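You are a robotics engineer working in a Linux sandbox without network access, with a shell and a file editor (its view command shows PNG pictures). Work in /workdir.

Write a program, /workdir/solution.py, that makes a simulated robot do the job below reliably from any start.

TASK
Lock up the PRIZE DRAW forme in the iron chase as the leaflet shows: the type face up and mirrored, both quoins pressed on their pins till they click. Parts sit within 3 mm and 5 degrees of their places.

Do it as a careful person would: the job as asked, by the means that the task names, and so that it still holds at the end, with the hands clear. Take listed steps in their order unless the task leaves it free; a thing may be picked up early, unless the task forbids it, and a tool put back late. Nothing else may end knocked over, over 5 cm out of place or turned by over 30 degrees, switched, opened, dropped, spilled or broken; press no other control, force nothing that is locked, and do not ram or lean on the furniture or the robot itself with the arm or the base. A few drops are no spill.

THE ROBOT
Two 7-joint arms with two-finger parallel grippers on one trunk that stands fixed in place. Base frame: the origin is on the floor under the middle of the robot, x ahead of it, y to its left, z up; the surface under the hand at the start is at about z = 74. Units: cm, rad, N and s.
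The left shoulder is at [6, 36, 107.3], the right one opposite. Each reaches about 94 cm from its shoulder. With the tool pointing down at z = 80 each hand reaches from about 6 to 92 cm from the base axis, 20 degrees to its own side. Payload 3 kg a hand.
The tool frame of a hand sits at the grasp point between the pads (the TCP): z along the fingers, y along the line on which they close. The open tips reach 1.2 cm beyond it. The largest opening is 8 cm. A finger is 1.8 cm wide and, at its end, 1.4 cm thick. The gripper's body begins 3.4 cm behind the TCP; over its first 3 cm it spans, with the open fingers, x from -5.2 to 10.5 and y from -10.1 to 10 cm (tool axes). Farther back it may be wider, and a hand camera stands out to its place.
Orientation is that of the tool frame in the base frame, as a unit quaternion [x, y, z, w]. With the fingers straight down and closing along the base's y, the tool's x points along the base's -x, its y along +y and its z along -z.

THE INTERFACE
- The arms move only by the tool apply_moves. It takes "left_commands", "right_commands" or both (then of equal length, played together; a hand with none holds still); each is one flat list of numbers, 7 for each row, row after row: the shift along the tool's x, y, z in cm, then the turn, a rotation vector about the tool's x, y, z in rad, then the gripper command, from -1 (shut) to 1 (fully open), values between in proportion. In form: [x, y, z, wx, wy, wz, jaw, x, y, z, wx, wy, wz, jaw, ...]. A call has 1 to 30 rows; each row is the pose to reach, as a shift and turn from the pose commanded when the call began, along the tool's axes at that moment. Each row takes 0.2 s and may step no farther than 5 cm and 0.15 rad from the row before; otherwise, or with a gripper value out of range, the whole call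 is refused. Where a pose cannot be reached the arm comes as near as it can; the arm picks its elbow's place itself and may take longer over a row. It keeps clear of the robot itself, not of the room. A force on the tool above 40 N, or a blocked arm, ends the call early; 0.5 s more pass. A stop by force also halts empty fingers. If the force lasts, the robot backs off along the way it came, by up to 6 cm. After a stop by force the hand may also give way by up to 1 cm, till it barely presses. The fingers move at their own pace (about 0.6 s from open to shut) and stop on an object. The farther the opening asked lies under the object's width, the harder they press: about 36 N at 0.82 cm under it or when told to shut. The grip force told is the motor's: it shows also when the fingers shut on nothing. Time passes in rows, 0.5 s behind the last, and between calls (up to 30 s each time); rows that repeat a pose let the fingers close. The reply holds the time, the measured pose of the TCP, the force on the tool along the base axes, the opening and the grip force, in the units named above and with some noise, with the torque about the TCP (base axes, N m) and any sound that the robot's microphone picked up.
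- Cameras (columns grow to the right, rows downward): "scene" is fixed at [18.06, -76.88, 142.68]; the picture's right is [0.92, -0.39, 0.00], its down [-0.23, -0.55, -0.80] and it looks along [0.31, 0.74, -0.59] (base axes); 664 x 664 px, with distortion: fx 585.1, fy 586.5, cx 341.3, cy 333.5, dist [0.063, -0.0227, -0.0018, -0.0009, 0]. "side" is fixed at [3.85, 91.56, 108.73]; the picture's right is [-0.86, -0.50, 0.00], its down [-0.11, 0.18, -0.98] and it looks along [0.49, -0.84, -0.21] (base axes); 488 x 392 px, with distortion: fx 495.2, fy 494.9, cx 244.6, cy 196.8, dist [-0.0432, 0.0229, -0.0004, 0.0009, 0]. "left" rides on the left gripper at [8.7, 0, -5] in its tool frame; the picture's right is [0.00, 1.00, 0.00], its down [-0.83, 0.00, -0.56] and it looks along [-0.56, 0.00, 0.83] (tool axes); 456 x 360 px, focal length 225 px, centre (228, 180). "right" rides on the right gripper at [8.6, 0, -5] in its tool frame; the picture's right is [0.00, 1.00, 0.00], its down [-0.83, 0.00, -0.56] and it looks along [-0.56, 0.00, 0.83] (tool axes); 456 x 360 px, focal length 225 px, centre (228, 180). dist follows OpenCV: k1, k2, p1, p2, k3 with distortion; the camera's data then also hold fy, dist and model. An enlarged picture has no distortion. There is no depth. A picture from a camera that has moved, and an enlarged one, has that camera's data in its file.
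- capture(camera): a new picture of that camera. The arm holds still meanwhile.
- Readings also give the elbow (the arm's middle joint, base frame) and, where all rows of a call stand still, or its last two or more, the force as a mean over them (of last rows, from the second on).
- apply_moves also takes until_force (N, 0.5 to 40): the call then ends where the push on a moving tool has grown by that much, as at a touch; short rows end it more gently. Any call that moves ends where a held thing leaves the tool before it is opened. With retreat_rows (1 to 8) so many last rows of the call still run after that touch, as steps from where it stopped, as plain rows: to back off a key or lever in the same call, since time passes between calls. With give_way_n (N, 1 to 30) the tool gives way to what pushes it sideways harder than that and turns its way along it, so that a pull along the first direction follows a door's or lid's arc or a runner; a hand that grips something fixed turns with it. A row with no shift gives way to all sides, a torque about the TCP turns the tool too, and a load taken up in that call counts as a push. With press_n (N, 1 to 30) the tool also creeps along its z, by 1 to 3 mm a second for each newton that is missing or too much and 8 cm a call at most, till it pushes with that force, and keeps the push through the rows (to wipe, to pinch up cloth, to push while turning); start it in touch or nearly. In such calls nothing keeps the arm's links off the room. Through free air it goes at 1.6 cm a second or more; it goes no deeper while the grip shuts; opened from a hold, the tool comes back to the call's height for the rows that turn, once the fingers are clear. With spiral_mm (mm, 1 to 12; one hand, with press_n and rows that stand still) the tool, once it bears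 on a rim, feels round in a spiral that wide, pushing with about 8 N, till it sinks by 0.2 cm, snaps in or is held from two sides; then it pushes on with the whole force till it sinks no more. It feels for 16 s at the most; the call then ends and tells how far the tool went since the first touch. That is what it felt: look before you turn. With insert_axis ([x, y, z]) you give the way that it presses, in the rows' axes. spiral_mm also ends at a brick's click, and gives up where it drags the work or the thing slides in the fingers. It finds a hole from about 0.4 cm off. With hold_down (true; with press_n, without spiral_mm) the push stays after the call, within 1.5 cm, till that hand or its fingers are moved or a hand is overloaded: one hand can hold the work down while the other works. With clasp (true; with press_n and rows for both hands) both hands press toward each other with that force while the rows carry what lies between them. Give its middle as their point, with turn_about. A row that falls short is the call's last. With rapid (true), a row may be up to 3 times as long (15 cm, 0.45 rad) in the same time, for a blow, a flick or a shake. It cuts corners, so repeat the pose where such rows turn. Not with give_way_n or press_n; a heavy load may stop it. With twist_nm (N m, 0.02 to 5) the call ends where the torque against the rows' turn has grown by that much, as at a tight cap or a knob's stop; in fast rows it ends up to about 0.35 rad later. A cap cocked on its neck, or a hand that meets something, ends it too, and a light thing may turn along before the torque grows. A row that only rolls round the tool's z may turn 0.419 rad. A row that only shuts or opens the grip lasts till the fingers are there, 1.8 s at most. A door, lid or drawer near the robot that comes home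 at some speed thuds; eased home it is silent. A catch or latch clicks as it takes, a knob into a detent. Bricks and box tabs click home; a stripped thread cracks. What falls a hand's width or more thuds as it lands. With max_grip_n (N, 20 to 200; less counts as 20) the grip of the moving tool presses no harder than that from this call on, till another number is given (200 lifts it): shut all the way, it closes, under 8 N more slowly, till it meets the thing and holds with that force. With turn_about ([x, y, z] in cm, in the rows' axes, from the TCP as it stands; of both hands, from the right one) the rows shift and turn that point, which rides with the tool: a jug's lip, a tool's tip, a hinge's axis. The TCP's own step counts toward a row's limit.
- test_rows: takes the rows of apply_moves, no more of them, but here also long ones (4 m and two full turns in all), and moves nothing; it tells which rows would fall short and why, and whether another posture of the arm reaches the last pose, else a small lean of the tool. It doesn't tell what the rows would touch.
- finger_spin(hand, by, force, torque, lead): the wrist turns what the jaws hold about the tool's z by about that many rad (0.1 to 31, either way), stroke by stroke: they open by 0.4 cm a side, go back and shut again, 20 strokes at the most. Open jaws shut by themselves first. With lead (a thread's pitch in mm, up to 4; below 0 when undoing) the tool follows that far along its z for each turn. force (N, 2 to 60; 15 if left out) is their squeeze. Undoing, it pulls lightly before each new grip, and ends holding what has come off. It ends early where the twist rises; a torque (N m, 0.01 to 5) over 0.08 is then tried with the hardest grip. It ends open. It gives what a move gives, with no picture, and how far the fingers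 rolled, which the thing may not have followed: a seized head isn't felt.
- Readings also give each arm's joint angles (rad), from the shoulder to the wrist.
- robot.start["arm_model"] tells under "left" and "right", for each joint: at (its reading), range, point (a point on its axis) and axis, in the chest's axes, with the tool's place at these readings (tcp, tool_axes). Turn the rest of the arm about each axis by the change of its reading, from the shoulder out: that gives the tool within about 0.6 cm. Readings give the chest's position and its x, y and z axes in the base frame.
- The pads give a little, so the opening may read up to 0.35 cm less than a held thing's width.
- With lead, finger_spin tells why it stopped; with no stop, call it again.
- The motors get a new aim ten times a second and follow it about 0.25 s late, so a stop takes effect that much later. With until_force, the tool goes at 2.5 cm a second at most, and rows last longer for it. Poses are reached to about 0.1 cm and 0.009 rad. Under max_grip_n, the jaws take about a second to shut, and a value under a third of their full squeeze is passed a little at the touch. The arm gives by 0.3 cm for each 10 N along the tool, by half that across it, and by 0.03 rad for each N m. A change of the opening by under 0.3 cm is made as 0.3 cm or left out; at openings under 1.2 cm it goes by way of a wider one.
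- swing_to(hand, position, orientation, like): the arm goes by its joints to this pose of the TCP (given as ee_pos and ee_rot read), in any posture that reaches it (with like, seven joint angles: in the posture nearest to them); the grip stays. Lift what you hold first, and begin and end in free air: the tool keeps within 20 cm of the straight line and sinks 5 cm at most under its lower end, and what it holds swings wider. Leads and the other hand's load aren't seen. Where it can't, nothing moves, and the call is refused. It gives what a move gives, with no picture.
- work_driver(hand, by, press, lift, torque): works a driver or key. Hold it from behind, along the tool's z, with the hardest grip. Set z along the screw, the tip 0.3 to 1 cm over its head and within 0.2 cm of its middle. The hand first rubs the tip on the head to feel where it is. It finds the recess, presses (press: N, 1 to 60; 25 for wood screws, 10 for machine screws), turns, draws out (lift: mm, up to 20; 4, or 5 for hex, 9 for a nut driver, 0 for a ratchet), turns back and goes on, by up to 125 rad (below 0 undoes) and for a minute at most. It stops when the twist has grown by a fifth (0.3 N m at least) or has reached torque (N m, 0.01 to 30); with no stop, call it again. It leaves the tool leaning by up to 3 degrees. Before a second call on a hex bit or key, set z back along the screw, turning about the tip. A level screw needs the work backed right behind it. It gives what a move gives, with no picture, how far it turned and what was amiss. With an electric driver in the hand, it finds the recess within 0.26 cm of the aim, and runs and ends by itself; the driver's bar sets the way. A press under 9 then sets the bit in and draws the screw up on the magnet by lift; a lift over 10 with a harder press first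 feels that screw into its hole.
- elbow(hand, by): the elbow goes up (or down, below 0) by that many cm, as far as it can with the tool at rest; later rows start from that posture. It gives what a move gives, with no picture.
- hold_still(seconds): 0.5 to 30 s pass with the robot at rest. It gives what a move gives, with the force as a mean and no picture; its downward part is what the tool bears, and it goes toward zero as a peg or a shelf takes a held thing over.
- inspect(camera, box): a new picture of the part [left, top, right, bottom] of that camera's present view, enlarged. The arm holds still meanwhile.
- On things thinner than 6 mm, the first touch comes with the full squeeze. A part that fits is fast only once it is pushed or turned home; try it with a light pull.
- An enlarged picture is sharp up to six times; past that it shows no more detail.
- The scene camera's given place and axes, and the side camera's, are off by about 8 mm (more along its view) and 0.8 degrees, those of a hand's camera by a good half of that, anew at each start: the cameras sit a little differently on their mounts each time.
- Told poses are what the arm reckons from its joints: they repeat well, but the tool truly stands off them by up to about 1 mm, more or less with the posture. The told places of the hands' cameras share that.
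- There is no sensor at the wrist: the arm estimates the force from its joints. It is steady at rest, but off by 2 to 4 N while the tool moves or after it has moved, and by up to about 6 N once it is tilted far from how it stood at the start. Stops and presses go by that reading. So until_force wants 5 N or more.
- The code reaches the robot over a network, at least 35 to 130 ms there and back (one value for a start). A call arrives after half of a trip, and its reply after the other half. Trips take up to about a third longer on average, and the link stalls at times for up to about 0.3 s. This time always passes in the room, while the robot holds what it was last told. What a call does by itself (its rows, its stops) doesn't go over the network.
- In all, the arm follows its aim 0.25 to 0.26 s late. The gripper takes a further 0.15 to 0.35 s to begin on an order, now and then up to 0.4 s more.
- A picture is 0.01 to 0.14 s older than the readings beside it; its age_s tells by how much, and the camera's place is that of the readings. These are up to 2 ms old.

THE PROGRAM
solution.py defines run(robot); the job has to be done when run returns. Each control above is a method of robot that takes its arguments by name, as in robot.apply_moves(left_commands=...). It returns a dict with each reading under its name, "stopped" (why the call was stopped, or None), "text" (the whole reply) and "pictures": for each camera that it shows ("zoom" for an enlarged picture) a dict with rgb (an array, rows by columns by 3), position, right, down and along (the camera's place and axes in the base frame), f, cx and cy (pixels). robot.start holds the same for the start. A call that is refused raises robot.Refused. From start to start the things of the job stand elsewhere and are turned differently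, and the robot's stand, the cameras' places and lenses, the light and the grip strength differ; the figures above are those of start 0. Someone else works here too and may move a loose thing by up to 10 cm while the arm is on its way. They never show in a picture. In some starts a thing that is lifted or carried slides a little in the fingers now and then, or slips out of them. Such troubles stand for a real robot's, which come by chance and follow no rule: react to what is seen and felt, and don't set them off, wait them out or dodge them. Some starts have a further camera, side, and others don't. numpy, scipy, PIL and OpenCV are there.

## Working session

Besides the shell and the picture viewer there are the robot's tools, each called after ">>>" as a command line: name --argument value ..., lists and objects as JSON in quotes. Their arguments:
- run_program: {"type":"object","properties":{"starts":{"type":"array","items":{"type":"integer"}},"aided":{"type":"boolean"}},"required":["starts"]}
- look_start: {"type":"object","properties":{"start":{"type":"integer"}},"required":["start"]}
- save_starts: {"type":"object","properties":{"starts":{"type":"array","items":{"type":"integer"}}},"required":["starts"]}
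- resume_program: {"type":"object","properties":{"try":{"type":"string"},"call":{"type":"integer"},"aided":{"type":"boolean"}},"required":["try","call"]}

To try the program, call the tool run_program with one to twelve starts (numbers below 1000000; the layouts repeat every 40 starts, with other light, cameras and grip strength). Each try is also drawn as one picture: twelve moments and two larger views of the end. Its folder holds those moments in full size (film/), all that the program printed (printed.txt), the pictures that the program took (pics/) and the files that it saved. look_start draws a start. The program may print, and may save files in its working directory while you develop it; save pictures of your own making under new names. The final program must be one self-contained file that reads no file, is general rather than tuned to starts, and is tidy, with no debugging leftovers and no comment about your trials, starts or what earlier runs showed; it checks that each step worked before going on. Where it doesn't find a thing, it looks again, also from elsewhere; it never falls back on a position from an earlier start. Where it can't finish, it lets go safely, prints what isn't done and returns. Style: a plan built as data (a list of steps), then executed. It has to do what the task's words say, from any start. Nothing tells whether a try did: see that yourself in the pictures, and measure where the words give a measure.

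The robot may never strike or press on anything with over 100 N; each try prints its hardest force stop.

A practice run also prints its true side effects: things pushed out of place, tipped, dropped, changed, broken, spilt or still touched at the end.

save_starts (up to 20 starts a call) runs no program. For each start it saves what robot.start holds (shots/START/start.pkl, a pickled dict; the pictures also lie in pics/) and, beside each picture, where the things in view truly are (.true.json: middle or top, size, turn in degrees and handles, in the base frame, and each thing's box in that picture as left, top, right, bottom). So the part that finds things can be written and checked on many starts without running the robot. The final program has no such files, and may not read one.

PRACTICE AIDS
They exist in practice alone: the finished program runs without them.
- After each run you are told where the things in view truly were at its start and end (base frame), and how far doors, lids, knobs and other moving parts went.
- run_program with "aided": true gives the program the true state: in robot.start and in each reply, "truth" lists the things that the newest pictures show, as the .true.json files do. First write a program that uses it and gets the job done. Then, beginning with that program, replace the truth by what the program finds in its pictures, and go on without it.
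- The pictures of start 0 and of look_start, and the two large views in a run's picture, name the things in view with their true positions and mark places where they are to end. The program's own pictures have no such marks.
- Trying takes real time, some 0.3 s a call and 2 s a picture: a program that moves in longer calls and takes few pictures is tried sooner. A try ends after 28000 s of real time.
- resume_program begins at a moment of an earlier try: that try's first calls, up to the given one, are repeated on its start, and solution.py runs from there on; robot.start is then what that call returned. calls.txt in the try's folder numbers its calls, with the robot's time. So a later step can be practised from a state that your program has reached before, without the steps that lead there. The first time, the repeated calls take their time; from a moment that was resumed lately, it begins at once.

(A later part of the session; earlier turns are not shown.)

```bash
cd /workdir && cat src/p5_look.py src/p6_plan.py
```

```text
# ---------------------------------------------------------------- getting about and looking

TABLE_HEIGHT = 74.0
GAZE = 0.45  # the angle between the tool's z and a line of sight that passes well clear of the fingers


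class Surveyor:
    """Moves the hands about over the bench and keeps what is known of it up to date."""

    def __init__(self, robot):
        self.robot = robot
        self.hands = [Hand(robot, 'right'), Hand(robot, 'left')]
        self.hand = None
        self.bench = Bench()

    def use(self, hand):
        """Give the bench to this hand; the other one waits at its own side."""
        if hand is not self.hand:
            self.park(self.other(hand))
            self.hand, hand.is_parked = hand, False
        return hand

    def other(self, hand):
        return self.hands[hand is self.hands[0]]

    def park(self, hand):
        self.travel(hand, pointing(hand.shoulder + [36, 12 * hand.side, 0], -0.8 * hand.side))
        hand.is_parked = True

    def travel(self, hand, goal, opening=None):
        """Go to the goal through free air, by the lowest way that keeps the hand and its load clear."""
        solids = self.bench.solids()
        margin = min(1.6, *[clearance(hand.points(pose), solids) - 0.1 for pose in (hand.aim, goal)])
        for up, back in ((0, 0), (3, 0), (7, 0), (4, 7), (12, 6), (8, 15), (20, 12)):
            height = max(hand.aim[2, 3], goal[2, 3], min(hand.aim[2, 3], goal[2, 3]) + up)
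            stops = [moved_to(pose, [pose[0, 3] - back, pose[1, 3], height]) for pose in (hand.aim, goal) if up]
            route = [hand.aim, *stops, goal]
            poses = [pose for start, end in zip(route, route[1:]) for pose in hand.course(start, end, 2.0)]
            if all(clearance(hand.points(pose), solids) > margin for pose in poses):
                hand.move(*route[1:], opening=opening)
                return
        raise Setback('no clear way for the hand')

    def look(self, point, span, distance=22.0, lean=0.1, yaws=None, hands=None):
        """A view of the point's surroundings from this distance, so far off the vertical; None if out of reach."""
        solids, stances = self.bench.solids(), []
        for hand in hands or [hand for hand in self.hands if hand.load] or self.hands:
            for yaw in np.arange(16) * PI / 8 if yaws is None else yaws:
                pose = shift(point) @ turn(yaw * Z) @ turn((GAZE - lean) * Y) @ DOWN
                pose = pose @ shift(-where(hand.camera) - distance * turn(-GAZE * Y)[:3, 2])
                if hand.strain(pose) < 1 and clearance(hand.points(pose), solids) > 2.5:
                    cost = len(hand.course(hand.aim, pose)) + 12 * hand.strain(pose) + 60 * (hand is not self.hand)
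                    stances.append((cost, hand, pose))
        if stances:
            _, hand, pose = min(stances, key=FIRST)
            self.travel(self.use(hand), pose, None if hand.load else WIDE_OPEN)
            return hand.view(point, span)
        return self.look(point, span, distance, lean + 0.2, None, hands) if yaws is None and lean < 0.8 else None

    def look_round(self, point, span, distance, lean, sides=3, hands=None):
        """Views of the point from several sides, one after the other."""
        first = heading(-self.hand.aim[:3, 0])
        for yaws in np.linspace(0, 2 * PI, 5 * sides, endpoint=False).reshape(sides, 5):
            view = self.look(point, span, distance, lean, first + yaws[:3] - yaws[1] + yaws[0], hands)
            if view:
                yield view

    def find_chase(self):
        turns = [turn(Z * (angle - PI / 2)) for angle in np.arange(-0.5, 0.51, 0.035)]
        for x, y in ((57, 6), (67, 6), (55, -10), (50, 20)):
            centre = np.array([x, y, TABLE_HEIGHT + STONE_THICKNESS + FLOOR_THICKNESS])
            view = self.look(centre, 40, 40, 0.2)
            score, self.bench.chase = find(CHASE, [view], centre, turns, 16, (1, 1, 1, 1e-4, 1e-4, 0.3))
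            if score > LIKELY:
                return
        raise Setback('the chase is nowhere to be seen')

    def calibrate(self, hand):
        """Find how the hand's camera sits, and its colour cast."""
        inward = (hand.shoulder - where(self.bench.chase)) * [1, 1, 0]
        nearer = max(0.0, length(inward) - 68)
        point = where(self.bench.chase) + nearer * unit(inward)
        for distance, lean in ((24, 0.3), (28, 0.15), (22, 0.45)):
            pairs = [(hand.view(where(hand.pose), 4.0), view)
                     for view in self.look_round(point, 14 + nearer, distance, lean, 5, [hand])]
            if len(pairs) > 2:
                mount, chase, agree = find_mount(*map(list, zip(*pairs)), self.bench.chase)
                if agree:
                    floor = carry(chase, 0.6 * skin(INNER + 0.01, 3))
                    colours = np.vstack([view.sample(view.project(floor)[None])[0] for _, view in pairs])
                    hand.mount, hand.tint, self.bench.chase = mount, np.median(tones(colours), 0)[1:], chase
                    return
        raise Setback(f'the {hand.name} camera gives no steady view of the chase')

    def survey(self, frame):
        """Close and wide views of the whole stone, beginning at the side of the hand that is out."""
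        close, wide = [], []
        for number, x in enumerate(np.array([-38, -19, 0, 19, 38]) * self.hand.side - 2):
            for y in (-8, 12)[::(-1) ** number]:
                view = self.look(carry(frame, [x, y, 1]), 14, 33, 0.0, hands=[self.hands[int(x < 0)]])
                if view:
                    close.append(view)
                    wide += [self.hand.view()] if y > 0 else []
        return close, wide

    def take_stock(self):
        """Find the chase, the stone, the leaflet and the parts."""
        bench = self.bench
        self.use(self.hands[1])
        self.find_chase()
        for hand in self.hands[::-1]:
            self.calibrate(self.use(hand))
        close, wide = self.survey(bench.chase)
        turns = [turned(bench.chase, angle * Z) for angle in np.arange(-0.42, 0.43, 0.035)]
        on_stone, bench.stone = find(STONE, wide, where(bench.chase) - FLOOR_THICKNESS * Z, turns, 10, FLAT)
        on_paper, bench.leaflet = find(LEAFLET, wide, carry(bench.stone, [0, 22, -STONE_THICKNESS]),
                                       turns @ turn(LEAFLET_SLOPE * X), 18, FLAT)
        print('scores', on_stone, on_paper)  # DEBUG
        if min(on_stone, on_paper) < LIKELY / 2:
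            raise Setback('the stone or the leaflet is nowhere to be seen')
        self.identify(close + wide, bench.places())

    def examine(self, point, span):
        """Find out from close by what lies at the point."""
        hand = min(self.hands, key=lambda hand: length(hand.shoulder - point) + 8 * hand.is_parked)
        views = list(self.look_round(point, span, 14 + span, 0.6, hands=[self.use(hand)]))
        if len(views) < 2:
            views += filter(None, [self.look(point, span, hands=[hand])])
        self.bench.recognise(views, point)

    def identify(self, views, places):
        """Account for the missing parts that the views show near these places."""
        examined = []
        for part in self.bench.discover(views, places):
            point = where(part.pose)
            if self.bench.missing() and self.bench.has_room_for(part) and part.score > 0.1 and len(examined) < 8:
                if all(length(point - other) > 2.5 for other in examined):
                    examined.append(point)
                    self.examine(point, part.shape.radius + 2.5)

    def hunt(self, point):
        """Look for what is missing: round the point where it was seen last, then all over the bench."""
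        bench = self.bench
        view = self.look(np.r_[point[:2], bench.stone[2, 3] + 1], 15, 30, 0.0)
        if view:
            self.identify([view, self.hand.view()], [place for place in bench.places() if length((place - point)[:2]) < 15])
        if bench.missing():
            self.identify(sum(self.survey(bench.stone), []), bench.places())


# ---------------------------------------------------------------- the plan

@dataclass(eq=False)
class Step:
    """A part and the place of its middle in the chase. A quoin goes on a pin; all else is packed to the head and left."""
    kind: str
    place: np.ndarray
    on_pin: bool = False
    drive: str = ''

    @property
    def spans_chase(self):
        return SHAPES[self.kind].half[0] > INNER[0] - 1


def line(left, head, *kinds, drive=''):
    """Steps that set the parts side by side from a left edge on, with their upper edges at 'head'."""
    for kind in kinds:
        half = SHAPES[kind].half
        yield Step(kind, np.array([left, head, 0]) + half * [1, -1, 1], drive=drive)
        left += 2 * half[0]


def quoin(kind, pin):
    return Step(kind, pin + QUOIN_HEIGHT / 2 * Z, on_pin=True)


TYPE_LEFT = -INNER[0] + 2 * SHAPES['short bar'].half[0]
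TYPE_HEAD = INNER[1] - 2 * SHAPES['long bar'].half[1]
MEASURE, LEADING, _ = 2 * SHAPES['reglet'].half

# Left and right are as seen from the foot of the chase, so the lines read from right to left.
PLAN = [
    *line(-INNER[0], INNER[1], 'long bar'),
    *line(-INNER[0], TYPE_HEAD, 'short bar'),
    *line(TYPE_LEFT, TYPE_HEAD, 'star', *reversed('PRIZE')),
    *line(TYPE_LEFT, TYPE_HEAD - BODY, 'reglet'),
    *line(TYPE_LEFT, TYPE_HEAD - BODY - LEADING, 'quad', *reversed('DRAW')),
    *line(TYPE_LEFT + MEASURE, TYPE_HEAD, 'short bar', drive='left'),
    *line(-INNER[0], TYPE_HEAD - 2 * BODY - LEADING, 'long bar', drive='head'),
    quoin('long quoin', FOOT_PIN),
    quoin('short quoin', SIDE_PIN),
]


# ---------------------------------------------------------------- choosing how to take, set down and push

HOVER, LIFT = 6.0, 4.2  # how far the empty hand stops short of a part, and how high a part is carried
RELEASE = 0.4  # how much wider than a part the jaws open to let go
LEAD = 0.35  # a part comes down this far from its neighbours and is then slid up to them
FLOAT = 0.18  # the least height at which a part is let go
OVERSHOOT = 0.16
PACK = Y - X


def cheapest(options, work_out):
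    """Options are (least cost, arguments); work_out gives (further cost, result) or None. Gives the best of those."""
    best = None
    for cost, *arguments in sorted(options, key=FIRST):
        if best and cost >= best[0]:
            break
        found = work_out(*arguments)
        if found and (not best or cost + found[0] < best[0]):
            best = cost + found[0], found[1]
    return best


def lean_of(tool):
    return math.acos(min(1.0, -tool[2, 2]))


def width_in(grip, shape):
    return 2 * shape.half[np.argmax(abs(grip[1, :3]))]


def grips(part):
    """(cost, the part's pose in the tool's frame) for the ways to take it from above."""
    half, up = part.shape.half, np.rint(upper_axis(part.pose) @ part.pose[:3, :3])
    for closing in np.vstack([np.eye(3), -np.eye(3)]):
        if closing @ up or abs(closing) @ half > 3:
            continue
        frame, along = np.eye(4), np.cross(up, closing)
        frame[:3, :3] = np.c_[along, closing, -up]
        reach = abs(along) @ half
        offsets = {max(0.0, reach - 0.45), max(0.0, reach - 0.95), *np.arange(0, reach - 0.5, reach / 5)[:5 if reach > 3 else 1]}
        offsets |= {-offset for offset in offsets}
        for offset, depth, pitch in itertools.product(offsets, (1.2, 0.95, 0.7), (0, -0.2, 0.2, -0.38, 0.38, -0.6, -0.75)):
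            tool = shift(offset * along + (abs(up) @ half - depth) * up) @ frame @ turn(pitch * Y) @ shift(-TIP * Z)
            rest = reach - abs(offset)
            yield abs(offset) / reach + 0.5 * (rest < 0.9) + 2 * (rest > 7.5) + 6 * (1.3 - depth) ** 2, inverse(tool)


@dataclass(eq=False)
class Grasp:
    hand: Hand
    part: Part
    grip: np.ndarray
    tool: np.ndarray
    opening: float


class Planner:
    """Works out moves that keep the fingers and the hand's body clear of all that is on the bench."""

    def __init__(self, bench, hands):
        self.bench, self.hands = bench, hands

    def room(self, tool, opening, but=None):
        """The fingers' distance from the things round them; below zero also where the hand's body comes too near."""
        solids = near(self.bench.solids(but), where(tool), 24)
        room = clearance(carry(tool, finger_points(round(opening, 1))), near(solids, where(tool), opening / 2 + 4))
        return room if room < 0 or clearance(carry(tool, BODY_POINTS), solids) > 0.4 else -1.0

    def holds(self, part):
        """(least cost, hand, grip) for the grips that a hand can reach."""
        for cost, grip in grips(part):
            tool = part.pose @ inverse(grip)
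            for hand in self.hands:
                if hand.strain(tool) < 1 and lean_of(tool) < 1.1:
                    yield cost + 2 * lean_of(tool) + 2 * hand.strain(tool), hand, grip

    def approach(self, hand, part, grip):
        """(cost, grasp). The tool may stand a little askew to a leaning part: the jaws then draw the part square."""
        square = part.pose @ inverse(grip)
        roll = math.asin(square[2, 1])
        for play, skew in itertools.product((1.7, 1.1, 0.7, 0.45), sorted({0, min(abs(roll), 0.25) * (abs(roll) > 0.1)})):
            tool, opening = square @ turn(math.copysign(skew, roll) * X), width_in(grip, part.shape) + play
            if self.room(tool, opening) > 0.13 + 0.08 * play:
                return 1 / play + 3 * skew, Grasp(hand, part, grip, tool, opening)
        return None

    def landing(self, hand, part, grip, step):
        """(cost, the tool's poses) to bring the part down at its place, or where it can be pushed there from."""
        chase, half, width = self.bench.chase, part.shape.half, width_in(grip, part.shape)
        solids = near(self.bench.solids(part), carry(chase, step.place), part.shape.radius + 8)
        padded = [box.grown(np.array([0.17, 0.17, 0.15])) for box in solids]
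        lead = 0 * X if step.on_pin else -LEAD * PACK

        def work_out(hold, short):
            place = step.place + short
            body = carry(chase, place + lead * [not step.spans_chase, 1, 1] + FLOAT * Z + part.shape.skin)
            if not step.on_pin and clearance(body, solids) < (-0.05 if step.spans_chase else 0.12):
                return None
            if short.any() and clearance(body + chase[:3, :3] @ (1.85 * np.sign(short) - lead * (short != 0) + PIN_HEIGHT * Z), solids) < -0.05:
                return None
            drop = max(FLOAT, *[-height_over(carry(chase @ shift(at) @ hold, finger_points(round(opening, 1))), padded)
                                for at, opening in ((place + lead, width), (place, width + RELEASE))])
            entry, end = (shift(at + drop * Z) for at in (place + lead, place - lead / LEAD * OVERSHOOT * (short == 0)))
            if drop > 1.05 or self.room(chase @ end @ hold, width, part) < 0:
                return None
            poses = [entry, end]
            if step.spans_chase:
                low = min(drop, 0.45)
                rest, tilt = (drop - low) / (half[0] + hold[0, 3]), (WALL_HEIGHT + 0.45 - low) / (2 * half[0])
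                if rest > tilt:
                    return None
                poses = [shift((low - drop) * Z) @ turned(pose, -angle * Y, where(pose) - half[0] * X)
                         for pose, angle in ((entry, tilt), (end, tilt), (end, rest))]
            return 4 * drop ** 2 + (step.on_pin and width > 2), [chase @ pose @ hold for pose in poses]

        options = []
        for hold in (twin @ inverse(grip) for twin in part.shape.twins):
            tool = chase @ shift(step.place) @ hold
            if lean_of(tool) < 0.7 and hand.strain(tool) < 1:
                gaps = (0,) if step.on_pin else (0, 0.55, 1.0, 1.6, 1.8)
                options += [(4 * lean_of(tool) + 2 * hand.strain(tool) + 0.5 * (x + y + (x > 0) + (y > 0)), hold, x * X - y * Y)
                            for x in gaps[:1 if step.spans_chase else None] for y in gaps]
        return cheapest(options, work_out)

    def delivery(self, part, step):
        """(cost, grasp) with which the part can go from where it lies straight into the chase."""
        def work_out(hand, grip):
            tools = [self.bench.chase @ shift(step.place) @ twin @ inverse(grip) for twin in part.shape.twins]
            if any(lean_of(tool) < 0.7 and hand.strain(tool) < 1 for tool in tools):
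                taken = self.approach(hand, part, grip)
                landed = taken and self.landing(hand, part, grip, step)
                return landed and (taken[0] + landed[0] - 0.7, taken[1])
            return None

        return cheapest(self.holds(part), work_out) if part.is_face_up else None

    def spots(self, part, attitude):
        """(cost, pose) for free and level places on the stone where the part could lie that way up."""
        stone, solids = self.bench.stone, self.bench.solids(part)
        corners = CORNERS * (part.shape.half + 0.6)
        for x, y in itertools.product(range(-33, 34, 3), range(-12, 13, 3)):
            place = carry(stone, [x, y, 0])
            around = near(solids, place, part.shape.radius + 5)
            floor = -height_over(place[None], around)
            if floor > FLOOR_THICKNESS + 0.2:
                continue
            things = [box for box in around if box.top(where(box.pose)) > place[2] + floor + 0.2]
            for yaw in np.arange(8) * PI / 4:
                pose = stone @ shift([x, y, floor + abs(attitude[2, :3]) @ part.shape.half]) @ turn(yaw * Z) @ attitude
                room = clearance(carry(pose, part.shape.skin), things)
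                if room > 1.2 and np.isfinite(self.bench.slab().top(carry(pose, corners))).all():
                    yield 6 / min(room, 4.5) + 0.03 * (length(place - where(part.pose)) + abs(x)), pose

    def set_down(self, hand, part, grip, pose):
        """The tool's pose to let the part go so that it comes to lie at this pose; it may tip over the last bit."""
        for short in (0, 0.2, 0.4, 0.55):
            tool = pose @ inverse(grip)
            held = turned(pose, short * unit(np.cross(tool[:3, 2], -Z)))
            lowest = [carry(each, CORNERS * part.shape.half)[:, 2].min() for each in (pose, held)]
            tool = shift((lowest[0] - lowest[1] + FLOAT) * Z) @ held @ inverse(grip)
            if lean_of(tool) < 0.85 and hand.strain(tool) < 0.8:
                if self.room(tool, width_in(grip, part.shape) + 2 * RELEASE, part) > 0.2:
                    return tool
        return None

    def push(self, part, step, way):
        """(hand, opening, start, end) to push the part up to its neighbours in this direction of the chase."""
        chase, half, across = self.bench.chase, part.shape.half, abs(np.cross(Z, way))
        face = (step.place - way * half) * [1, 1, 0]
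        outline = carry(inverse(chase), part.skin) - face

        def work_out(hand, opening, tool, behind):
            start, end = (chase @ shift(by * way) @ tool for by in (-behind, OVERSHOOT))
            room = min(self.room(start, opening), 0.1 + self.room(chase @ shift(-0.3 * way) @ tool, opening, part))
            return (0.3 / min(room, 0.35) - 0.85, (hand, opening, start, end)) if room > 0.12 else None

        options = []
        for quarter, opening, side, height, gap in itertools.product(
                range(4), (0, 3.2), (0, -0.5, 0.5, -1.7, 1.7, -4, 4, -8, 8), (0.4, 1.05, 1.5), (0.4, 0.25, 0.15)):
            tool = pointing(0 * X, quarter * PI / 2)
            is_flat = abs(tool[:3, 1] @ way) > 0.5
            if abs(side) < 0.7 * across @ half and height < 2 * half[2] - 0.5 and (is_flat or not opening):
                reach = opening / 2 + FINGER_THICKNESS if is_flat else FINGER_WIDTH / 2
                tool = moved_to(tool, face + side * across - reach * way + (height + TIP) * Z)
                behind = gap + max(0.0, (outline[abs(outline @ across - side) < 1.7] @ -way).max())
                options += [(abs(side) / (across @ half) + 0.3 * (height + opening) + 2 * hand.strain(chase @ tool)
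                             + 0.02 * len(hand.course(hand.aim, chase @ tool)) + hand.is_parked,
                             hand, opening, tool, behind) for hand in self.hands if hand.strain(chase @ tool) < 1]
        found = cheapest(options, work_out)
        return found and found[1]
```

```bash
cd /workdir && cat src/p7_work.py dbg.py x3.py dv.py lg.py
```

```text
# ---------------------------------------------------------------- doing the job

TRIES = 16  # moves and looks that one step may take


class Compositor(Surveyor):
    """Carries out the steps. After every move it looks again and chooses the next from what it sees."""

    def __init__(self, robot):
        super().__init__(robot)
        self.planner = Planner(self.bench, self.hands)
        self.done, self.counts = {}, defaultdict(Counter)
        self.last_seen = None

    def lose(self, part, why):
        if part in self.bench.loose:
            self.bench.loose.remove(part)
        self.last_seen = where(part.pose)
        raise Setback(f'the {part.kind} {why}')

    def pick(self, grasp):
        hand, part = self.use(grasp.hand), grasp.part
        self.travel(hand, grasp.tool @ shift(-HOVER * Z), grasp.opening)
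        before = part.pose
        view, earlier = hand.view(where(part.pose), part.shape.radius + 2), part.views
        self.bench.refit(part, [view])
        print('   hover', round(part.score, 2), where(part.pose) - where(before), round(slope(part.pose), 3))  # DEBUG
        if part.score < (SURE if part.is_face_up else LIKELY):
            self.lose(part, 'is not where it was')
        views = [view, *earlier] if part.off(before) < 0.6 else [view]
        if slope(part.pose) > 0.01:
            self.bench.refit(part, views)
        if self.bench.second_guess(part, views):
            raise Setback(f'the {part.kind} lies another way round')
        found = self.planner.approach(hand, part, grasp.grip)
        if not found:
            raise Setback(f'there is no room for the fingers at the {part.kind}')
        grasp = found[1]
        if abs(grasp.opening - hand.jaws) > 0.1:
            hand.set_jaws(grasp.opening)
        if hand.creep(grasp.tool @ shift(-2.5 * Z), grasp.tool) > 0.25:
            self.lose(part, 'or something next to it was in the way')
        hand.set_jaws(0)
        print('   width', hand.opening, width_in(grasp.grip, part.shape), hand.reply[hand.name + '_gripper_force'])  # DEBUG
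        if not -0.4 < hand.opening - width_in(grasp.grip, part.shape) < 0.25:
            hand.set_jaws(grasp.opening)
            self.lose(part, 'is not square between the fingers')
        self.bench.loose.remove(part)
        hand.load, hand.grip = part, grasp.grip
        hand.move(shift(LIFT * Z) @ hand.aim, pace=1.5)

    def check_load(self, hand):
        """See how the part sits in the fingers now, and where the chase stands."""
        part, view, fits = hand.load, hand.view(), []
        for x, z, pitch in itertools.product((0, -0.6, 0.6), (0, 0.5), (0, -0.2, 0.2)):
            guess = view.tool @ shift([x, 0, z]) @ turn(pitch * Y) @ hand.grip
            fits.append(fit(part.shape, guess, [view], (0.3, 0.03, 0.2, 0.003, 0.1, 0.003), frame=view.tool))
            if fits[0][0] > SURE:
                break
        score, pose = max(fits, key=FIRST)
        print('   in hand', round(score, 2), len(fits), where(inverse(view.tool) @ pose) - where(hand.grip), turn_between(hand.grip, inverse(view.tool) @ pose))  # DEBUG
        if score > LIKELY / 2:
            hand.grip = inverse(view.tool) @ pose
        self.bench.follow_chase(view, where(pose) - 3 * Z, [Box(pose, part.shape.half + 0.1)])

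    def let_go(self, hand, play=RELEASE):
        part, hand.load = hand.load, None
        part.pose = levelled(hand.pose @ hand.grip)
        self.bench.settle(part)
        self.bench.loose.append(part)
        hand.set_jaws(width_in(hand.grip, part.shape) + play)
        hand.move(shift(LIFT * Z) @ hand.aim, pace=1.5)

    def put_in(self, hand, step):
        """Bring the held part down in the chase."""
        def course():
            found = self.planner.landing(hand, hand.load, hand.grip, step)
            if not found:
                raise Setback(f'the {step.kind} cannot go in as it is held')
            return found[1]

        for height in (LIFT - FLOOR_THICKNESS, SPACE_HEIGHT + 0.6)[:1 + step.on_pin]:
            entry = course()[0]
            sole = carry(inverse(self.bench.chase) @ entry @ hand.grip, CORNERS * hand.load.shape.half)[:, 2].min()
            self.travel(hand, shift((height - sole) * Z) @ entry)
            self.check_load(hand)
        entry, *slides = course()
        print('   landing', [where(inverse(self.bench.chase) @ pose @ hand.grip) - step.place for pose in course()])  # DEBUG
        if hand.creep(moved_to(entry, [*entry[:2, 3], hand.aim[2, 3] - 0.3]), entry, pace=0.35) > 0.2:
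            raise Setback(f'the {step.kind} came down on something')
        for pose in slides:
            hand.creep(pose, pace=0.2)
        part = hand.load
        self.let_go(hand)
        self.view_place(part, step)

    def view_place(self, part, step):
        """Look at the part in the chase."""
        view = self.look(carry(self.bench.chase, 0.5 * step.place), 10, 22)
        self.bench.follow_chase(view, where(part.pose))
        self.bench.refit(part, [view])
        print('   seen', round(part.score, 2), 'off', where(inverse(self.bench.chase) @ part.pose) - step.place, 'slope', round(slope(part.pose), 3), 'lag', [round(self.lag(part, step, way), 2) for way in (Y, -X)])  # DEBUG
        print('   forme', *[f'{p.kind[:2]}{fit(p.shape, p.pose, [view], LEVEL, [b.grown(-.08) for b in self.bench.solids(p)])[0]:.1f}' for p in self.bench.forme if view.merit(where(p.pose))])  # DEBUG
        if part.score < LIKELY / 2:
            self.lose(part, 'is not where it was put')

    def lag(self, part, step, way):
        """How far the part's hindmost corner is from where it belongs, in this direction of the chase."""
        corners = carry(inverse(self.bench.chase) @ part.pose, CORNERS * part.shape.half)
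        return (step.place - way * part.shape.half) @ way - (corners @ way).min()

    def is_near(self, part, step):
        """Does the part lie on the chase's floor, so that pushes bring it to its place?"""
        place = self.bench.chase @ shift(step.place)
        x, y, z = carry(inverse(place), where(part.pose))
        is_square = min(length(turn_between(place, part.pose @ twin)) for twin in part.shape.twins) < 0.25
        if step.on_pin:
            return is_square and math.hypot(x, y) < 0.3 and z < PIN_HEIGHT + 0.2
        return is_square and -0.3 < x < 3 and -3 < y < 0.3 and z < 0.15 and slope(part.pose) < 0.03

    def push(self, part, step, way):
        found = self.planner.push(part, step, way)
        if not found:
            raise Setback(f'there is no room to push the {part.kind}')
        hand, opening, start, end = found
        print('   push', way, hand.name, opening, where(inverse(self.bench.chase) @ start), where(inverse(self.bench.chase) @ end), round(heading((inverse(self.bench.chase) @ end)[:3, 0]), 1))  # DEBUG
        self.travel(self.use(hand), shift(3.5 * Z) @ start, opening)
        if hand.creep(start) > 0.2:
            raise Setback('the fingers came down on something')
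        hand.creep(end, pace=0.2)
        part.pose = shift(self.lag(part, step, way) * self.bench.chase[:3, :3] @ way) @ part.pose
        back = shift(-0.3 * self.bench.chase[:3, :3] @ way) @ hand.aim
        hand.move(back, back, shift(LIFT * Z) @ back, pace=1.5)
        self.view_place(part, step)

    def press(self, part, step):
        """Press the quoin home with the shut fingers. Tells whether it clicked."""
        top = self.bench.chase @ shift(step.place + (QUOIN_HEIGHT / 2 + TIP) * Z)
        tools = [(hand, top @ pointing(0 * X, quarter * PI / 2)) for hand in self.hands for quarter in range(4)]
        hand, tool = min(tools, key=lambda each: 10 * each[0].strain(each[1]) + 20 * each[0].is_parked
                         + len(each[0].course(each[0].aim, each[1])))
        self.travel(self.use(hand), shift(3.0 * Z) @ tool, 0)
        hand.creep(shift(-0.3 * Z) @ tool, pace=0.3)
        heard = hand.reply['text']
        print('   touch', where(hand.pose) - where(tool), heard)  # DEBUG
        hand.move(shift(-1.0 * Z) @ tool, pace=0.1, until_force=26, pause=2)
        heard += hand.reply['text']
        print('   press', where(hand.pose) - where(tool), hand.reply['text'])  # DEBUG
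        hand.move(shift(3.0 * Z) @ tool, pace=1.0)
        self.view_place(part, step)
        return 'click' in heard or self.counts[step]['tries'] > 3

    def set_aside(self, part, step):
        """Put the part down elsewhere on the stone, face up and so that a hand can take it into the chase."""
        planner, options = self.planner, []
        for cost, hand, grip in planner.holds(part):
            options += [(cost + 3 * lean_of(twin @ inverse(grip)), hand, grip, twin)
                        for twin in part.shape.twins if (twin @ inverse(grip))[2, 2] < -0.3]
        spots = sorted(planner.spots(part, np.eye(4)), key=FIRST)

        def work_out(hand, grip, twin):
            taken = planner.approach(hand, part, grip)
            for _, pose in spots[:150] if taken else ():
                if planner.set_down(hand, part, grip, pose @ twin) is not None:
                    now, part.pose = part.pose, pose
                    onward, part.pose = planner.delivery(part, step), now
                    if onward:
                        return 0, (taken[1], pose @ twin)
            return None

        found = cheapest(options, work_out)
        if not found:
            raise Setback(f'no hand can take the {part.kind}')
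        grasp, pose = found[1]
        print('   aside', grasp.hand.name, where(pose))  # DEBUG
        self.pick(grasp)
        self.lay_down(grasp.hand, pose)

    def lay_down(self, hand, pose):
        part = hand.load
        tool = self.planner.set_down(hand, part, hand.grip, pose)
        self.travel(hand, shift(LIFT * Z) @ tool)
        self.check_load(hand)
        hand.creep(self.planner.set_down(hand, part, hand.grip, pose))
        self.let_go(hand, 2 * RELEASE)
        self.bench.refit(part, [self.look(where(pose), part.shape.radius + 3)], COARSE)
        if part.score < LIKELY:
            self.lose(part, 'is not where it was put')

    def fetch(self, parts, step):
        """Bring a part for the step into the chase, or else to where that can be done from."""
        ways = [way for way in (self.planner.delivery(part, step) for part in parts) if way]
        if not ways:
            self.set_aside(max(parts, key=lambda part: part.is_face_up), step)
            return
        cost, grasp = min(ways, key=FIRST)
        print('   grasp', grasp.hand.name, round(cost, 2), where(inverse(grasp.grip)), 'lean', round(lean_of(grasp.tool), 2), 'open', round(grasp.opening, 2))  # DEBUG
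        self.pick(grasp)
        self.put_in(grasp.hand, step)

    def recover(self):
        """Get the hand clear after a setback."""
        hand = self.hand
        if hand.load:
            hand.set_jaws(0)
            if hand.opening < 0.6:
                self.last_seen, hand.load = where(hand.pose), None
        hand.move(shift(np.clip(self.bench.stone[2, 3] + 7.5 - hand.aim[2, 3], 0, 7) * Z) @ hand.aim, pace=1.5)

    def advance(self, step):
        """Make the one move that the step needs next, or else note it as done."""
        bench, count = self.bench, self.counts[step]
        parts = [part for part in bench.loose if part.kind == step.kind]
        part = next((part for part in parts if self.is_near(part, step)), None)
        if self.hand.load:
            self.put_in(self.hand, step)
        elif self.last_seen is not None or not parts:
            point, self.last_seen = self.last_seen, None
            self.hunt(where(bench.chase) if point is None else point)
        elif not part:
            self.fetch(parts, step)
        elif step.on_pin:
            if self.press(part, step):
                self.accept(part, step)
        else:
            for name, way in (('head', Y), ('left', -X))[:2 - step.spans_chase]:
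                if self.lag(part, step, way) > 0.17 + 0.06 * count[name] or (name == step.drive and not count[name]):
                    count[name] += 1
                    self.push(part, step, way)
                    return
            self.accept(part, step)

    def accept(self, part, step):
        self.bench.loose.remove(part)
        self.bench.forme.append(part)
        self.done[step] = part

    def carry_out(self, plan):
        while step := next((step for step in plan if step not in self.done), None):
            begin(self, step)  # DEBUG
            self.counts[step]['tries'] += 1
            if self.counts[step]['tries'] > TRIES:
                raise Setback(f'the {step.kind} does not go into its place')
            try:
                self.advance(step)
            except Setback as setback:
                print(f'{step.kind}: {setback}')
                self.recover()

import pickle,time,traceback
np.set_printoptions(suppress=True,linewidth=170,precision=2)
REC=[];TAG=['']
_view=Hand.view;_vinit=View.__init__
def vinit(self,picture,tool,opening,mount,tint):
    _vinit(self,picture,tool,opening,mount,tint);self.n=len(REC)
    REC.append(dict(pic=picture,tool=tool,opening=opening,tag=TAG[0]))
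def view(self,*a,**k):
    v=_view(self,*a,**k);REC[-1].update(hand=self.name,time=self.reply['time']);return v
View.__init__=vinit;Hand.view=view
def state(S):
    B=S.bench
    return dict(chase=B.chase,stone=B.stone,leaflet=B.leaflet,loose=[(p.kind,p.pose,p.score) for p in B.loose],forme=[(p.kind,p.pose,p.score) for p in B.forme])
def dump(S,**k):
    pickle.dump(dict(rec=REC,log=LOG,snap=SNAP,cal={h.name:(h.mount,h.tint) for h in S.hands},state=state(S),**k),open('R.pkl','wb'))
LOG=[]
_read=Hand.read
def read(self,reply):
    _read(self,reply);n=self.name
    LOG.append(dict(hand=n,pose=self.pose,q=np.array(reply[n+'_joint angles']),elbow=np.array(reply[n+'_elbow']),time=reply['time'],f=np.array(reply[n+'_ft_force']),w=self.opening,g=reply[n+'_gripper_force'],stopped=reply['stopped'],text=reply['text'],tag=TAG[0]))
Hand.read=read
_move=Hand.move
def move(self,*a,**k):
    try: return _move(self,*a,**k)
    finally: LOG[-1].update(aim=self.aim,goal=a[-1],kw=k)
Hand.move=move
SNAP={}
def snap(S): SNAP[TAG[0]]=dict(state(S),time=max(h.reply['time'] for h in S.hands),hand=S.hand.name,aims={h.name:(h.aim,h.jaws) for h in S.hands})
import builtins,sys
_LOGF=open('log.txt','w')
def _fmt(a):
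    if isinstance(a,(float,np.floating)): return '%.3g'%a if abs(a)<10 else '%.1f'%a
    if isinstance(a,(list,tuple)): return '['+' '.join(map(_fmt,a))+']'
    if isinstance(a,np.ndarray): return '['+' '.join('%g'%(round(float(x),2)+0) for x in a.ravel())+']'
    return str(a)
def print(*a): builtins.print(*map(_fmt,a),file=_LOGF,flush=True)
def begin(S,st):
    i=str(PLAN.index(st))
    if TAG[0]!=i: TAG[0]=i;snap(S);print(i,st.kind,'t',S.hand.reply['time'],'pic',len(REC))
def run(robot):
    S=Compositor(robot)
    try:
        TAG[0]='stock';S.take_stock()
        print('t',S.hand.reply['time'],len(REC),where(S.bench.chase),S.bench.missing(),[(p.kind,p.score) for p in S.bench.loose if p.score<.6])
        S.carry_out(PLAN)
    except Exception as e: print(traceback.format_exc()[-900:]);builtins.print(repr(e))
    builtins.print('done',len(S.done))
    dump(S)
import os
os.environ['OMP_NUM_THREADS']='1';os.environ['OPENBLAS_NUM_THREADS']='1'
from lib import *
import pickle,time,glob,sys,re
from mont import mont
from st import truth
np.set_printoptions(suppress=True,linewidth=170,precision=3)
def tool_of(r,h): return shift(r[h+'_ee_pos'])@turn(Rotation.from_quat(r[h+'_ee_rot']).as_rotvec())
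def cam_of(p): return shift(p['position'])@turn(Rotation.from_matrix(np.array([p['right'],p['down'],p['along']],float).T).as_rotvec())
def views_of(path):
    V=[]
    st=pickle.load(open('shots/%s/start.pkl'%re.search(r'start(\d+)',path).group(1),'rb'))
    rig={h:inverse(cam_of(st['pictures'][h]))@tool_of(st,h) for h in('left','right')}
    for d in pickle.load(open(path,'rb')):
        v=View(d['pic'],cam_of(d['pic'])@rig[d['hand']],d['read'][d['hand']+'_width'],np.eye(4),(0,0.1));v.hand=d['hand'];v.tag=d['tag'];v.rgb=d['pic']['rgb'];V.append(v)
    return V
def draw(v,items,k=2,crop=None):
    im=cv2.resize(v.rgb[...,::-1],None,fx=k,fy=k,interpolation=cv2.INTER_CUBIC)
    for it in items:
        sh,T=it[:2]
        w=sh.edge_weights(carry(inverse(T),v.eye))
        for u in (v.project(carry(T,sh.edges[w>0,:3]))+.5)*k-.5:
            if abs(u).max()<1e4: cv2.circle(im,tuple(np.rint(u).astype(int)),1,(0,255,0),-1)
        if len(it)>2: cv2.putText(im,it[2],tuple((np.clip(v.project(where(T)),-1e3,1e3)*k).astype(int)),0,.5,(255,255,0),1)
    if crop is not None:
        u=(v.project(crop[0])+.5)*k;r=int(crop[1]/v.pixel_size(crop[0])*k)
        im=cv2.resize(cv2.getRectSubPix(im,(2*r,2*r),tuple(map(float,u))),(330,330),interpolation=cv2.INTER_AREA)
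    return im
NAMES={'star ornament':'star','metal quad':'quad','long furniture bar':'long bar','short furniture bar':'short bar','thin reglet':'reglet',**{f'letter {c.lower()} block':c for c in 'PRIZEDAW'}}
S12=[1,3,5,7,9,10,11,12,13,14,15,16]
CH={0:(50,4),1:(50,4),7:(50,4),11:(50,4),3:(55,14),5:(55,4),9:(60,4),16:(60,4),10:(60,14),14:(60,14),12:(65,4),13:(65,4),15:(70,9)}
def true_chase(s): return shift([*CH[s],75.6])@turn(-Z*PI/2)
def load(s):
    C,m=pickle.load(open('cal.pkl','rb'))[s]
    V=views_of(f'runs/009_start{s}/D.pkl' if s else 'runs/005_start0/D.pkl')
    P=carry(C,[(x,y,0) for x in range(-9,10,2) for y in range(-5,6,2)])
    for h in m:
        vs=[v for v in V if v.hand==h]
        if not vs: continue
        t=np.median(np.vstack([tones(v.sample(v.project(P)[None])[0])[v.shows(P)] for v in vs]),0)[1:]
        for v in vs: v.adjust(m[h],t)
    return C,V
def true_parts(s):
    return [(NAMES[t['name']],shift(t['centre'])@turn(Z*np.radians(t['yaw'])),t['tilt']) for t in truth(s)]
def rec(path,recal=False):
    R=pickle.load(open(glob.glob(f'runs/{path}/R.pkl')[-1],'rb'));V=[]
    for n,d in enumerate(R['rec']):
        v=View(d['pic'],d['tool'],d['opening'],*R['cal'][d['hand']]);v.hand=d['hand'];v.tag=d['tag'];v.rgb=d['pic']['rgb'];v.n=n;v.time=d['time'];v.d=d;V.append(v)
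    B=bench_of(R['state'])
    if recal:
        for h in('left','right'):
            pr=[(b,a) for a,b in zip(V,V[1:]) if a.hand==b.hand==h and a.tag=='stock' and length(a.eye-b.eye)<.3 and b.focal>300]
            for v in sum(pr,()): v.adjust(np.eye(4),None)
            m,B.chase,ok=find_mount(*map(list,zip(*pr)),B.chase);print(path,h,len(pr),ok,where(B.chase))
            for v in V:
                if v.hand==h: v.adjust(m,R['cal'][h][1])
    return V,B,R
def bench_of(st):
    B=Bench();B.chase,B.stone,B.leaflet=st['chase'],st['stone'],st['leaflet']
    B.loose=[Part(*p) for p in st['loose']];B.forme=[Part(*p) for p in st['forme']];return B
"lg.py run_start [first step [last step]] : log without repeats"
import sys,re,glob
for f in sorted(glob.glob(f'runs/{sys.argv[1]}/log.txt')):
    a=int(sys.argv[2]) if len(sys.argv)>2 else -1;b=int(sys.argv[3]) if len(sys.argv)>3 else 99
    cur=-1;seen={};out=f+' '
    for l in open(f):
        m=re.match(r'(\d+) [a-zA-Z ]+ t ',l)
        if m: cur=int(m.group(1));seen={}
        seen[l]=seen.get(l,0)+1
        if a<=cur<=b and seen[l]<3: out+=('\n' if m else ' | ')+l.strip()
    print(out[:int(sys.argv[4]) if len(sys.argv)>4 else 12000])
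```

```bash
cd /workdir && python lg.py 013_start6 13 17 5000; ls runs/013_start6 runs/013_start6/film; cat mont.py
```

```text
runs/013_start6/log.txt 
13 D t 718.3 pic 89 | grasp left 2.11 [0 0 1.41] lean 0 open 6.78 | hover 0.85 [0.03 0.01 -0.01] 0 | width 4.98 5.08 27.7 | in hand 0.5 18 [-0.05 0 0.01] [0 0.01 0] | chase 0.65 [-0.04 0.03 0.08] 0 | landing [[0.35 -1.35 0.35] [-0.16 -1 0.35]] | chase 0.76 [0.04 0.09 0.01] -0.0011 | seen 0.63 off [0.1 -1.19 0] slope 0 lag [1.2 0.12] | forme lo0.9 E0.8 Z0.8 I0.8 R0.8 P0.8 re0.8 W0.8 A0.8 R0.9 | push [0 1 0] left 0 [6.12 -7.22 1.6] [6.12 -5.46 1.6] -1.6 | chase 0.77 [-0.01 -0.06 0] -0.0007 | seen 0.76 off [0.15 -0.04 -0.01] slope 0 lag [0.05 0.17] | forme lo0.9 sh0.3 st0.7 E0.6 Z0.6 I0.6 R0.8 P0.8 re1.0 qu0.9 W0.7 A0.8 R0.9 | push [-1 0 0] left 0 [9.81 -2.18 2.25] [9.09 -2.18 2.25] -1.6 | chase 0.71 [0 0.04 0.02] -0.0008 | seen 0.81 off [0.44 -0.11 -0.01] slope 0 lag [0.12 0.45] | forme lo0.9 sh0.4 st0.7 E0.7 Z0.6 I0.6 R0.8 P0.8 re0.9 qu0.9 W0.8 A0.8 R0.9 | push [-1 0 0] left 0 [10.1 -2.18 2.25] [9.09 -2.18 2.25] -1.6 | chase 0.73 [0 -0.05 0.03] -0.0006 | seen 0 off [-0.06 -0.11 -0.01] slope 0 lag [0.12 -0.05] | forme lo0.9 sh0.4 st0.6 E0.6 Z0.6 I0.6 R0.8 P0.8 re0.9 qu0.9 W0.7 A0.8 R0.9 | D: the D is not where it was put | push [-1 0 0] left 0 [10.43 -2.18 1.6] [8.61 -2.18 1.6] 3.1 | chase 0.76 [-0.02 0.06 0.04] 0.0007 | seen 0.61 off [0.04 -0.07 -0.01] slope 0 lag [0.1 0.08] | forme lo0.9 E0.8 Z0.8 I0.8 R0.8 P0.7 re0.8 W0.8 A0.8 R0.9
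14 short bar t 809.8 pic 98 | grasp right 2.82 [0 5.26 0.79] lean 0 open 3.81 | hover 0.95 [-0.06 0.01 0] 0 | width 2.02 2.11 28.5 | in hand 0.93 1 [0.1 0 0.01] [0 0 0] | chase 0.52 [-0.02 -0.02 0.03] 0.001 | landing [[0.35 -2.15 0.18] [-0.16 -1.8 0.18]] | chase 0.72 [-0.04 0.04 -0.02] -0.0033 | seen 0.79 off [0.09 -1.53 -0.01] slope 0 lag [1.53 0.09] | forme lo0.9 E0.7 Z0.7 I0.7 R0.8 P0.8 re0.8 qu0.0 W0.7 A0.8 R0.9 D0.7 | push [0 1 0] right 0 [8.94 -7.29 1.6] [8.94 -5.45 1.6] -1.6 | chase 0.72 [0.02 -0.04 -0.01] -0.0006 | seen 0.84 off [0.15 -0.04 -0.01] slope 0 lag [0.05 0.18] | forme lo0.9 E0.7 Z0.7 I0.7 R0.8 P0.8 re0.7 qu0.0 W0.7 A0.8 R0.9 D0.7 | push [-1 0 0] right 3.2 [13.38 1 2.25] [12.81 1 2.25] -1.6 | chase 0.72 [-0.03 0 0] -0.0003 | seen 0.84 off [0.32 -0.05 -0.01] slope 0 lag [0.05 0.32] | forme lo0.9 E0.7 Z0.7 I0.7 R0.8 P0.8 re0.8 qu0.0 W0.7 A0.8 R0.9 D0.7 | push [-1 0 0] right 3.2 [13.44 1 2.25] [12.81 1 2.25] -1.6 | chase 0.7 [0.02 0.02 -0.02] 0.0009 | seen 0.9 off [0.67 -0.06 -0.01] slope 0 lag [0.06 0.7] | forme lo0.9 E0.7 Z0.7 I0.7 R0.8 P0.7 re0.8 qu0.0 W0.7 A0.8 R0.9 D0.7 | short bar: there is no room to push the short bar | short bar: there is no room to push the short bar
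15 long bar t 895.4 pic 104 | grasp right 5.69 [-9.55 0 1.29] lean 0 open 3.39 | hover 0.92 [-0.02 -0.02 0] 0 | lookalike [51.6 41.2] | width 0 1.69 20.4 | long bar: the long bar is not square between the fingers | lookalike [17.8 16.1] | grasp right 5.69 [-9.55 0 1.29] lean 0 open 3.39 | hover 0.93 [0.01 -0.02 0] 0 | lookalike [28.9 24.6] | width 1.62 1.69 27.9 | in hand 0.87 1 [-0.06 0.01 -0.03] [0 -0.01 0] | chase 0.5 [0.06 -0.11 -0.03] -0.0023 | landing [[0.33 -0.35 1.2] [-0.18 0.16 1.2] [-0.16 0.16 0.65]] | chase 0.73 [0.01 0.1 0] 0.0019 | seen 0.91 off [0.07 -0.08 0] slope 0 lag [0.11 0.08] | forme lo0.3 sh1.0 st0.8 E0.7 Z0.7 I0.8 R0.9 P0.7 re0.9 qu0.8 W0.7 A0.8 R0.8 D0.7 | push [0 1 0] right 3.2 [1.61 -9.73 1.6] [1.61 -9.23 1.6] -0 | chase 0.72 [-0.01 0.01 -0.03] 0.0019 | seen 0.16 off [0.07 -0.12 0] slope 0 lag [0.19 0.07] | forme lo0.3 sh1.0 st0.8 E0.7 Z0.7 I0.8 R0.9 P0.7 re0.8 qu0.9 W0.7 A0.8 R0.8 D0.6
16 long quoin t 957.7 pic 111 | grasp left 2.66 [0 0 1.28] lean 0 open 3.5 | hover 0.98 [0.03 -0.09 -0.03] 0 | width 1.79 1.8 28.3 | in hand 0.94 1 [-0.1 -0.01 -0.03] [0 -0.02 0] | chase 0.52 [0.02 0.09 0.03] 0.0035 | in hand 0.95 1 [0.03 0 -0.03] [0 0 0] | chase 0.54 [0 0 0.04] -0.0001 | landing [[0 0 0.67] [0 0 0.67]] | long quoin: the long quoin came down on something | in hand 0.94 1 [-0.03 0 0.01] [0 -0.01 0] | chase 0.54 [0 0.05 0.01] -0.0003 | in hand 0.95 1 [0.03 0 -0.02] [0 0.01 0] | chase 0.53 [0.02 0.01 0.05] 0.0002 | landing [[0 0 0.69] [0 0 0.69]] | long quoin: the long quoin came down on something | in hand 0.93 1 [-0.03 0 0.01] [0 -0.01 0] | chase 0.54 [0.01 0.05 0.04] 0.0014 | in hand 0.95 1 [0.03 0 -0.01] [0 0 0] | chase 0.53 [0 0.02 0.03] -0.0015 | landing [[0 0 0.69] [0 0 0.69]] | in hand 0.94 1 [-0.03 0 0.01] [0 -0.01 0] | chase 0.54 [-0.03 0.02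 0.03] 0.0011 | in hand 0.94 1 [0.04 0 -0.02] [0 0.01 0] | chase 0.55 [-0.01 0.05 0.05] -0.0017 | landing [[0 0 0.7] [0 0 0.7]] | in hand 0.94 1 [-0.04 0 0.02] [0 -0.02 0] | chase 0.54 [0.01 0.03 0.05] 0.0009 | in hand 0.94 1 [0.03 0 -0.02] [0 0 0] | chase 0.55 [0.03 0.01 0.04] 0.0002 | landing [[0 0 0.7] [0 0 0.7]] | in hand 0.94 1 [-0.04 0 0.02] [0 -0.01 0] | chase 0.55 [0 0.06 0.02] 0.0005 | in hand 0.95 1 [0.03 0 -0.02] [0 0 0] | chase 0.55 [-0.01 0 0.04] 0.0002 | in hand 0.94 1 [-0.04 0 0.02] [0 -0.01 0] | chase 0.56 [-0.01 0.02 0.03] -0 | in hand 0.94 1 [0.04 0 -0.02] [0 0 0] | chase 0.55 [0.0
runs/013_start6:
R.pkl
calls.txt
film
film.png
log.txt
pics
printed.txt
solution.py

runs/013_start6/film:
00_0s.png
01_25s.png
02_49s.png
03_121s.png
04_171s.png
05_231s.png
06_288s.png
07_370s.png
08_491s.png
09_689s.png
10_873s.png
11_1061s.png
import sys, cv2, numpy as np
def mont(files,out,cols=4,w=None):
    ims=[cv2.imread(f) if isinstance(f,str) else f for f in files]
    if w: ims=[cv2.resize(i,(w,int(i.shape[0]*w/i.shape[1])),interpolation=cv2.INTER_AREA if w<i.shape[1] else cv2.INTER_CUBIC) for i in ims]
    H=max(i.shape[0] for i in ims);W=max(i.shape[1] for i in ims)
    R=(len(ims)+cols-1)//cols
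    M=np.zeros((R*H,cols*W,3),np.uint8)
    for k,i in enumerate(ims):
        M[k//cols*H:k//cols*H+i.shape[0],k%cols*W:k%cols*W+i.shape[1]]=i
    cv2.imwrite(out,M)
if __name__=='__main__':
    mont(sys.argv[4:],sys.argv[1],int(sys.argv[2]),int(sys.argv[3]) or None)
```

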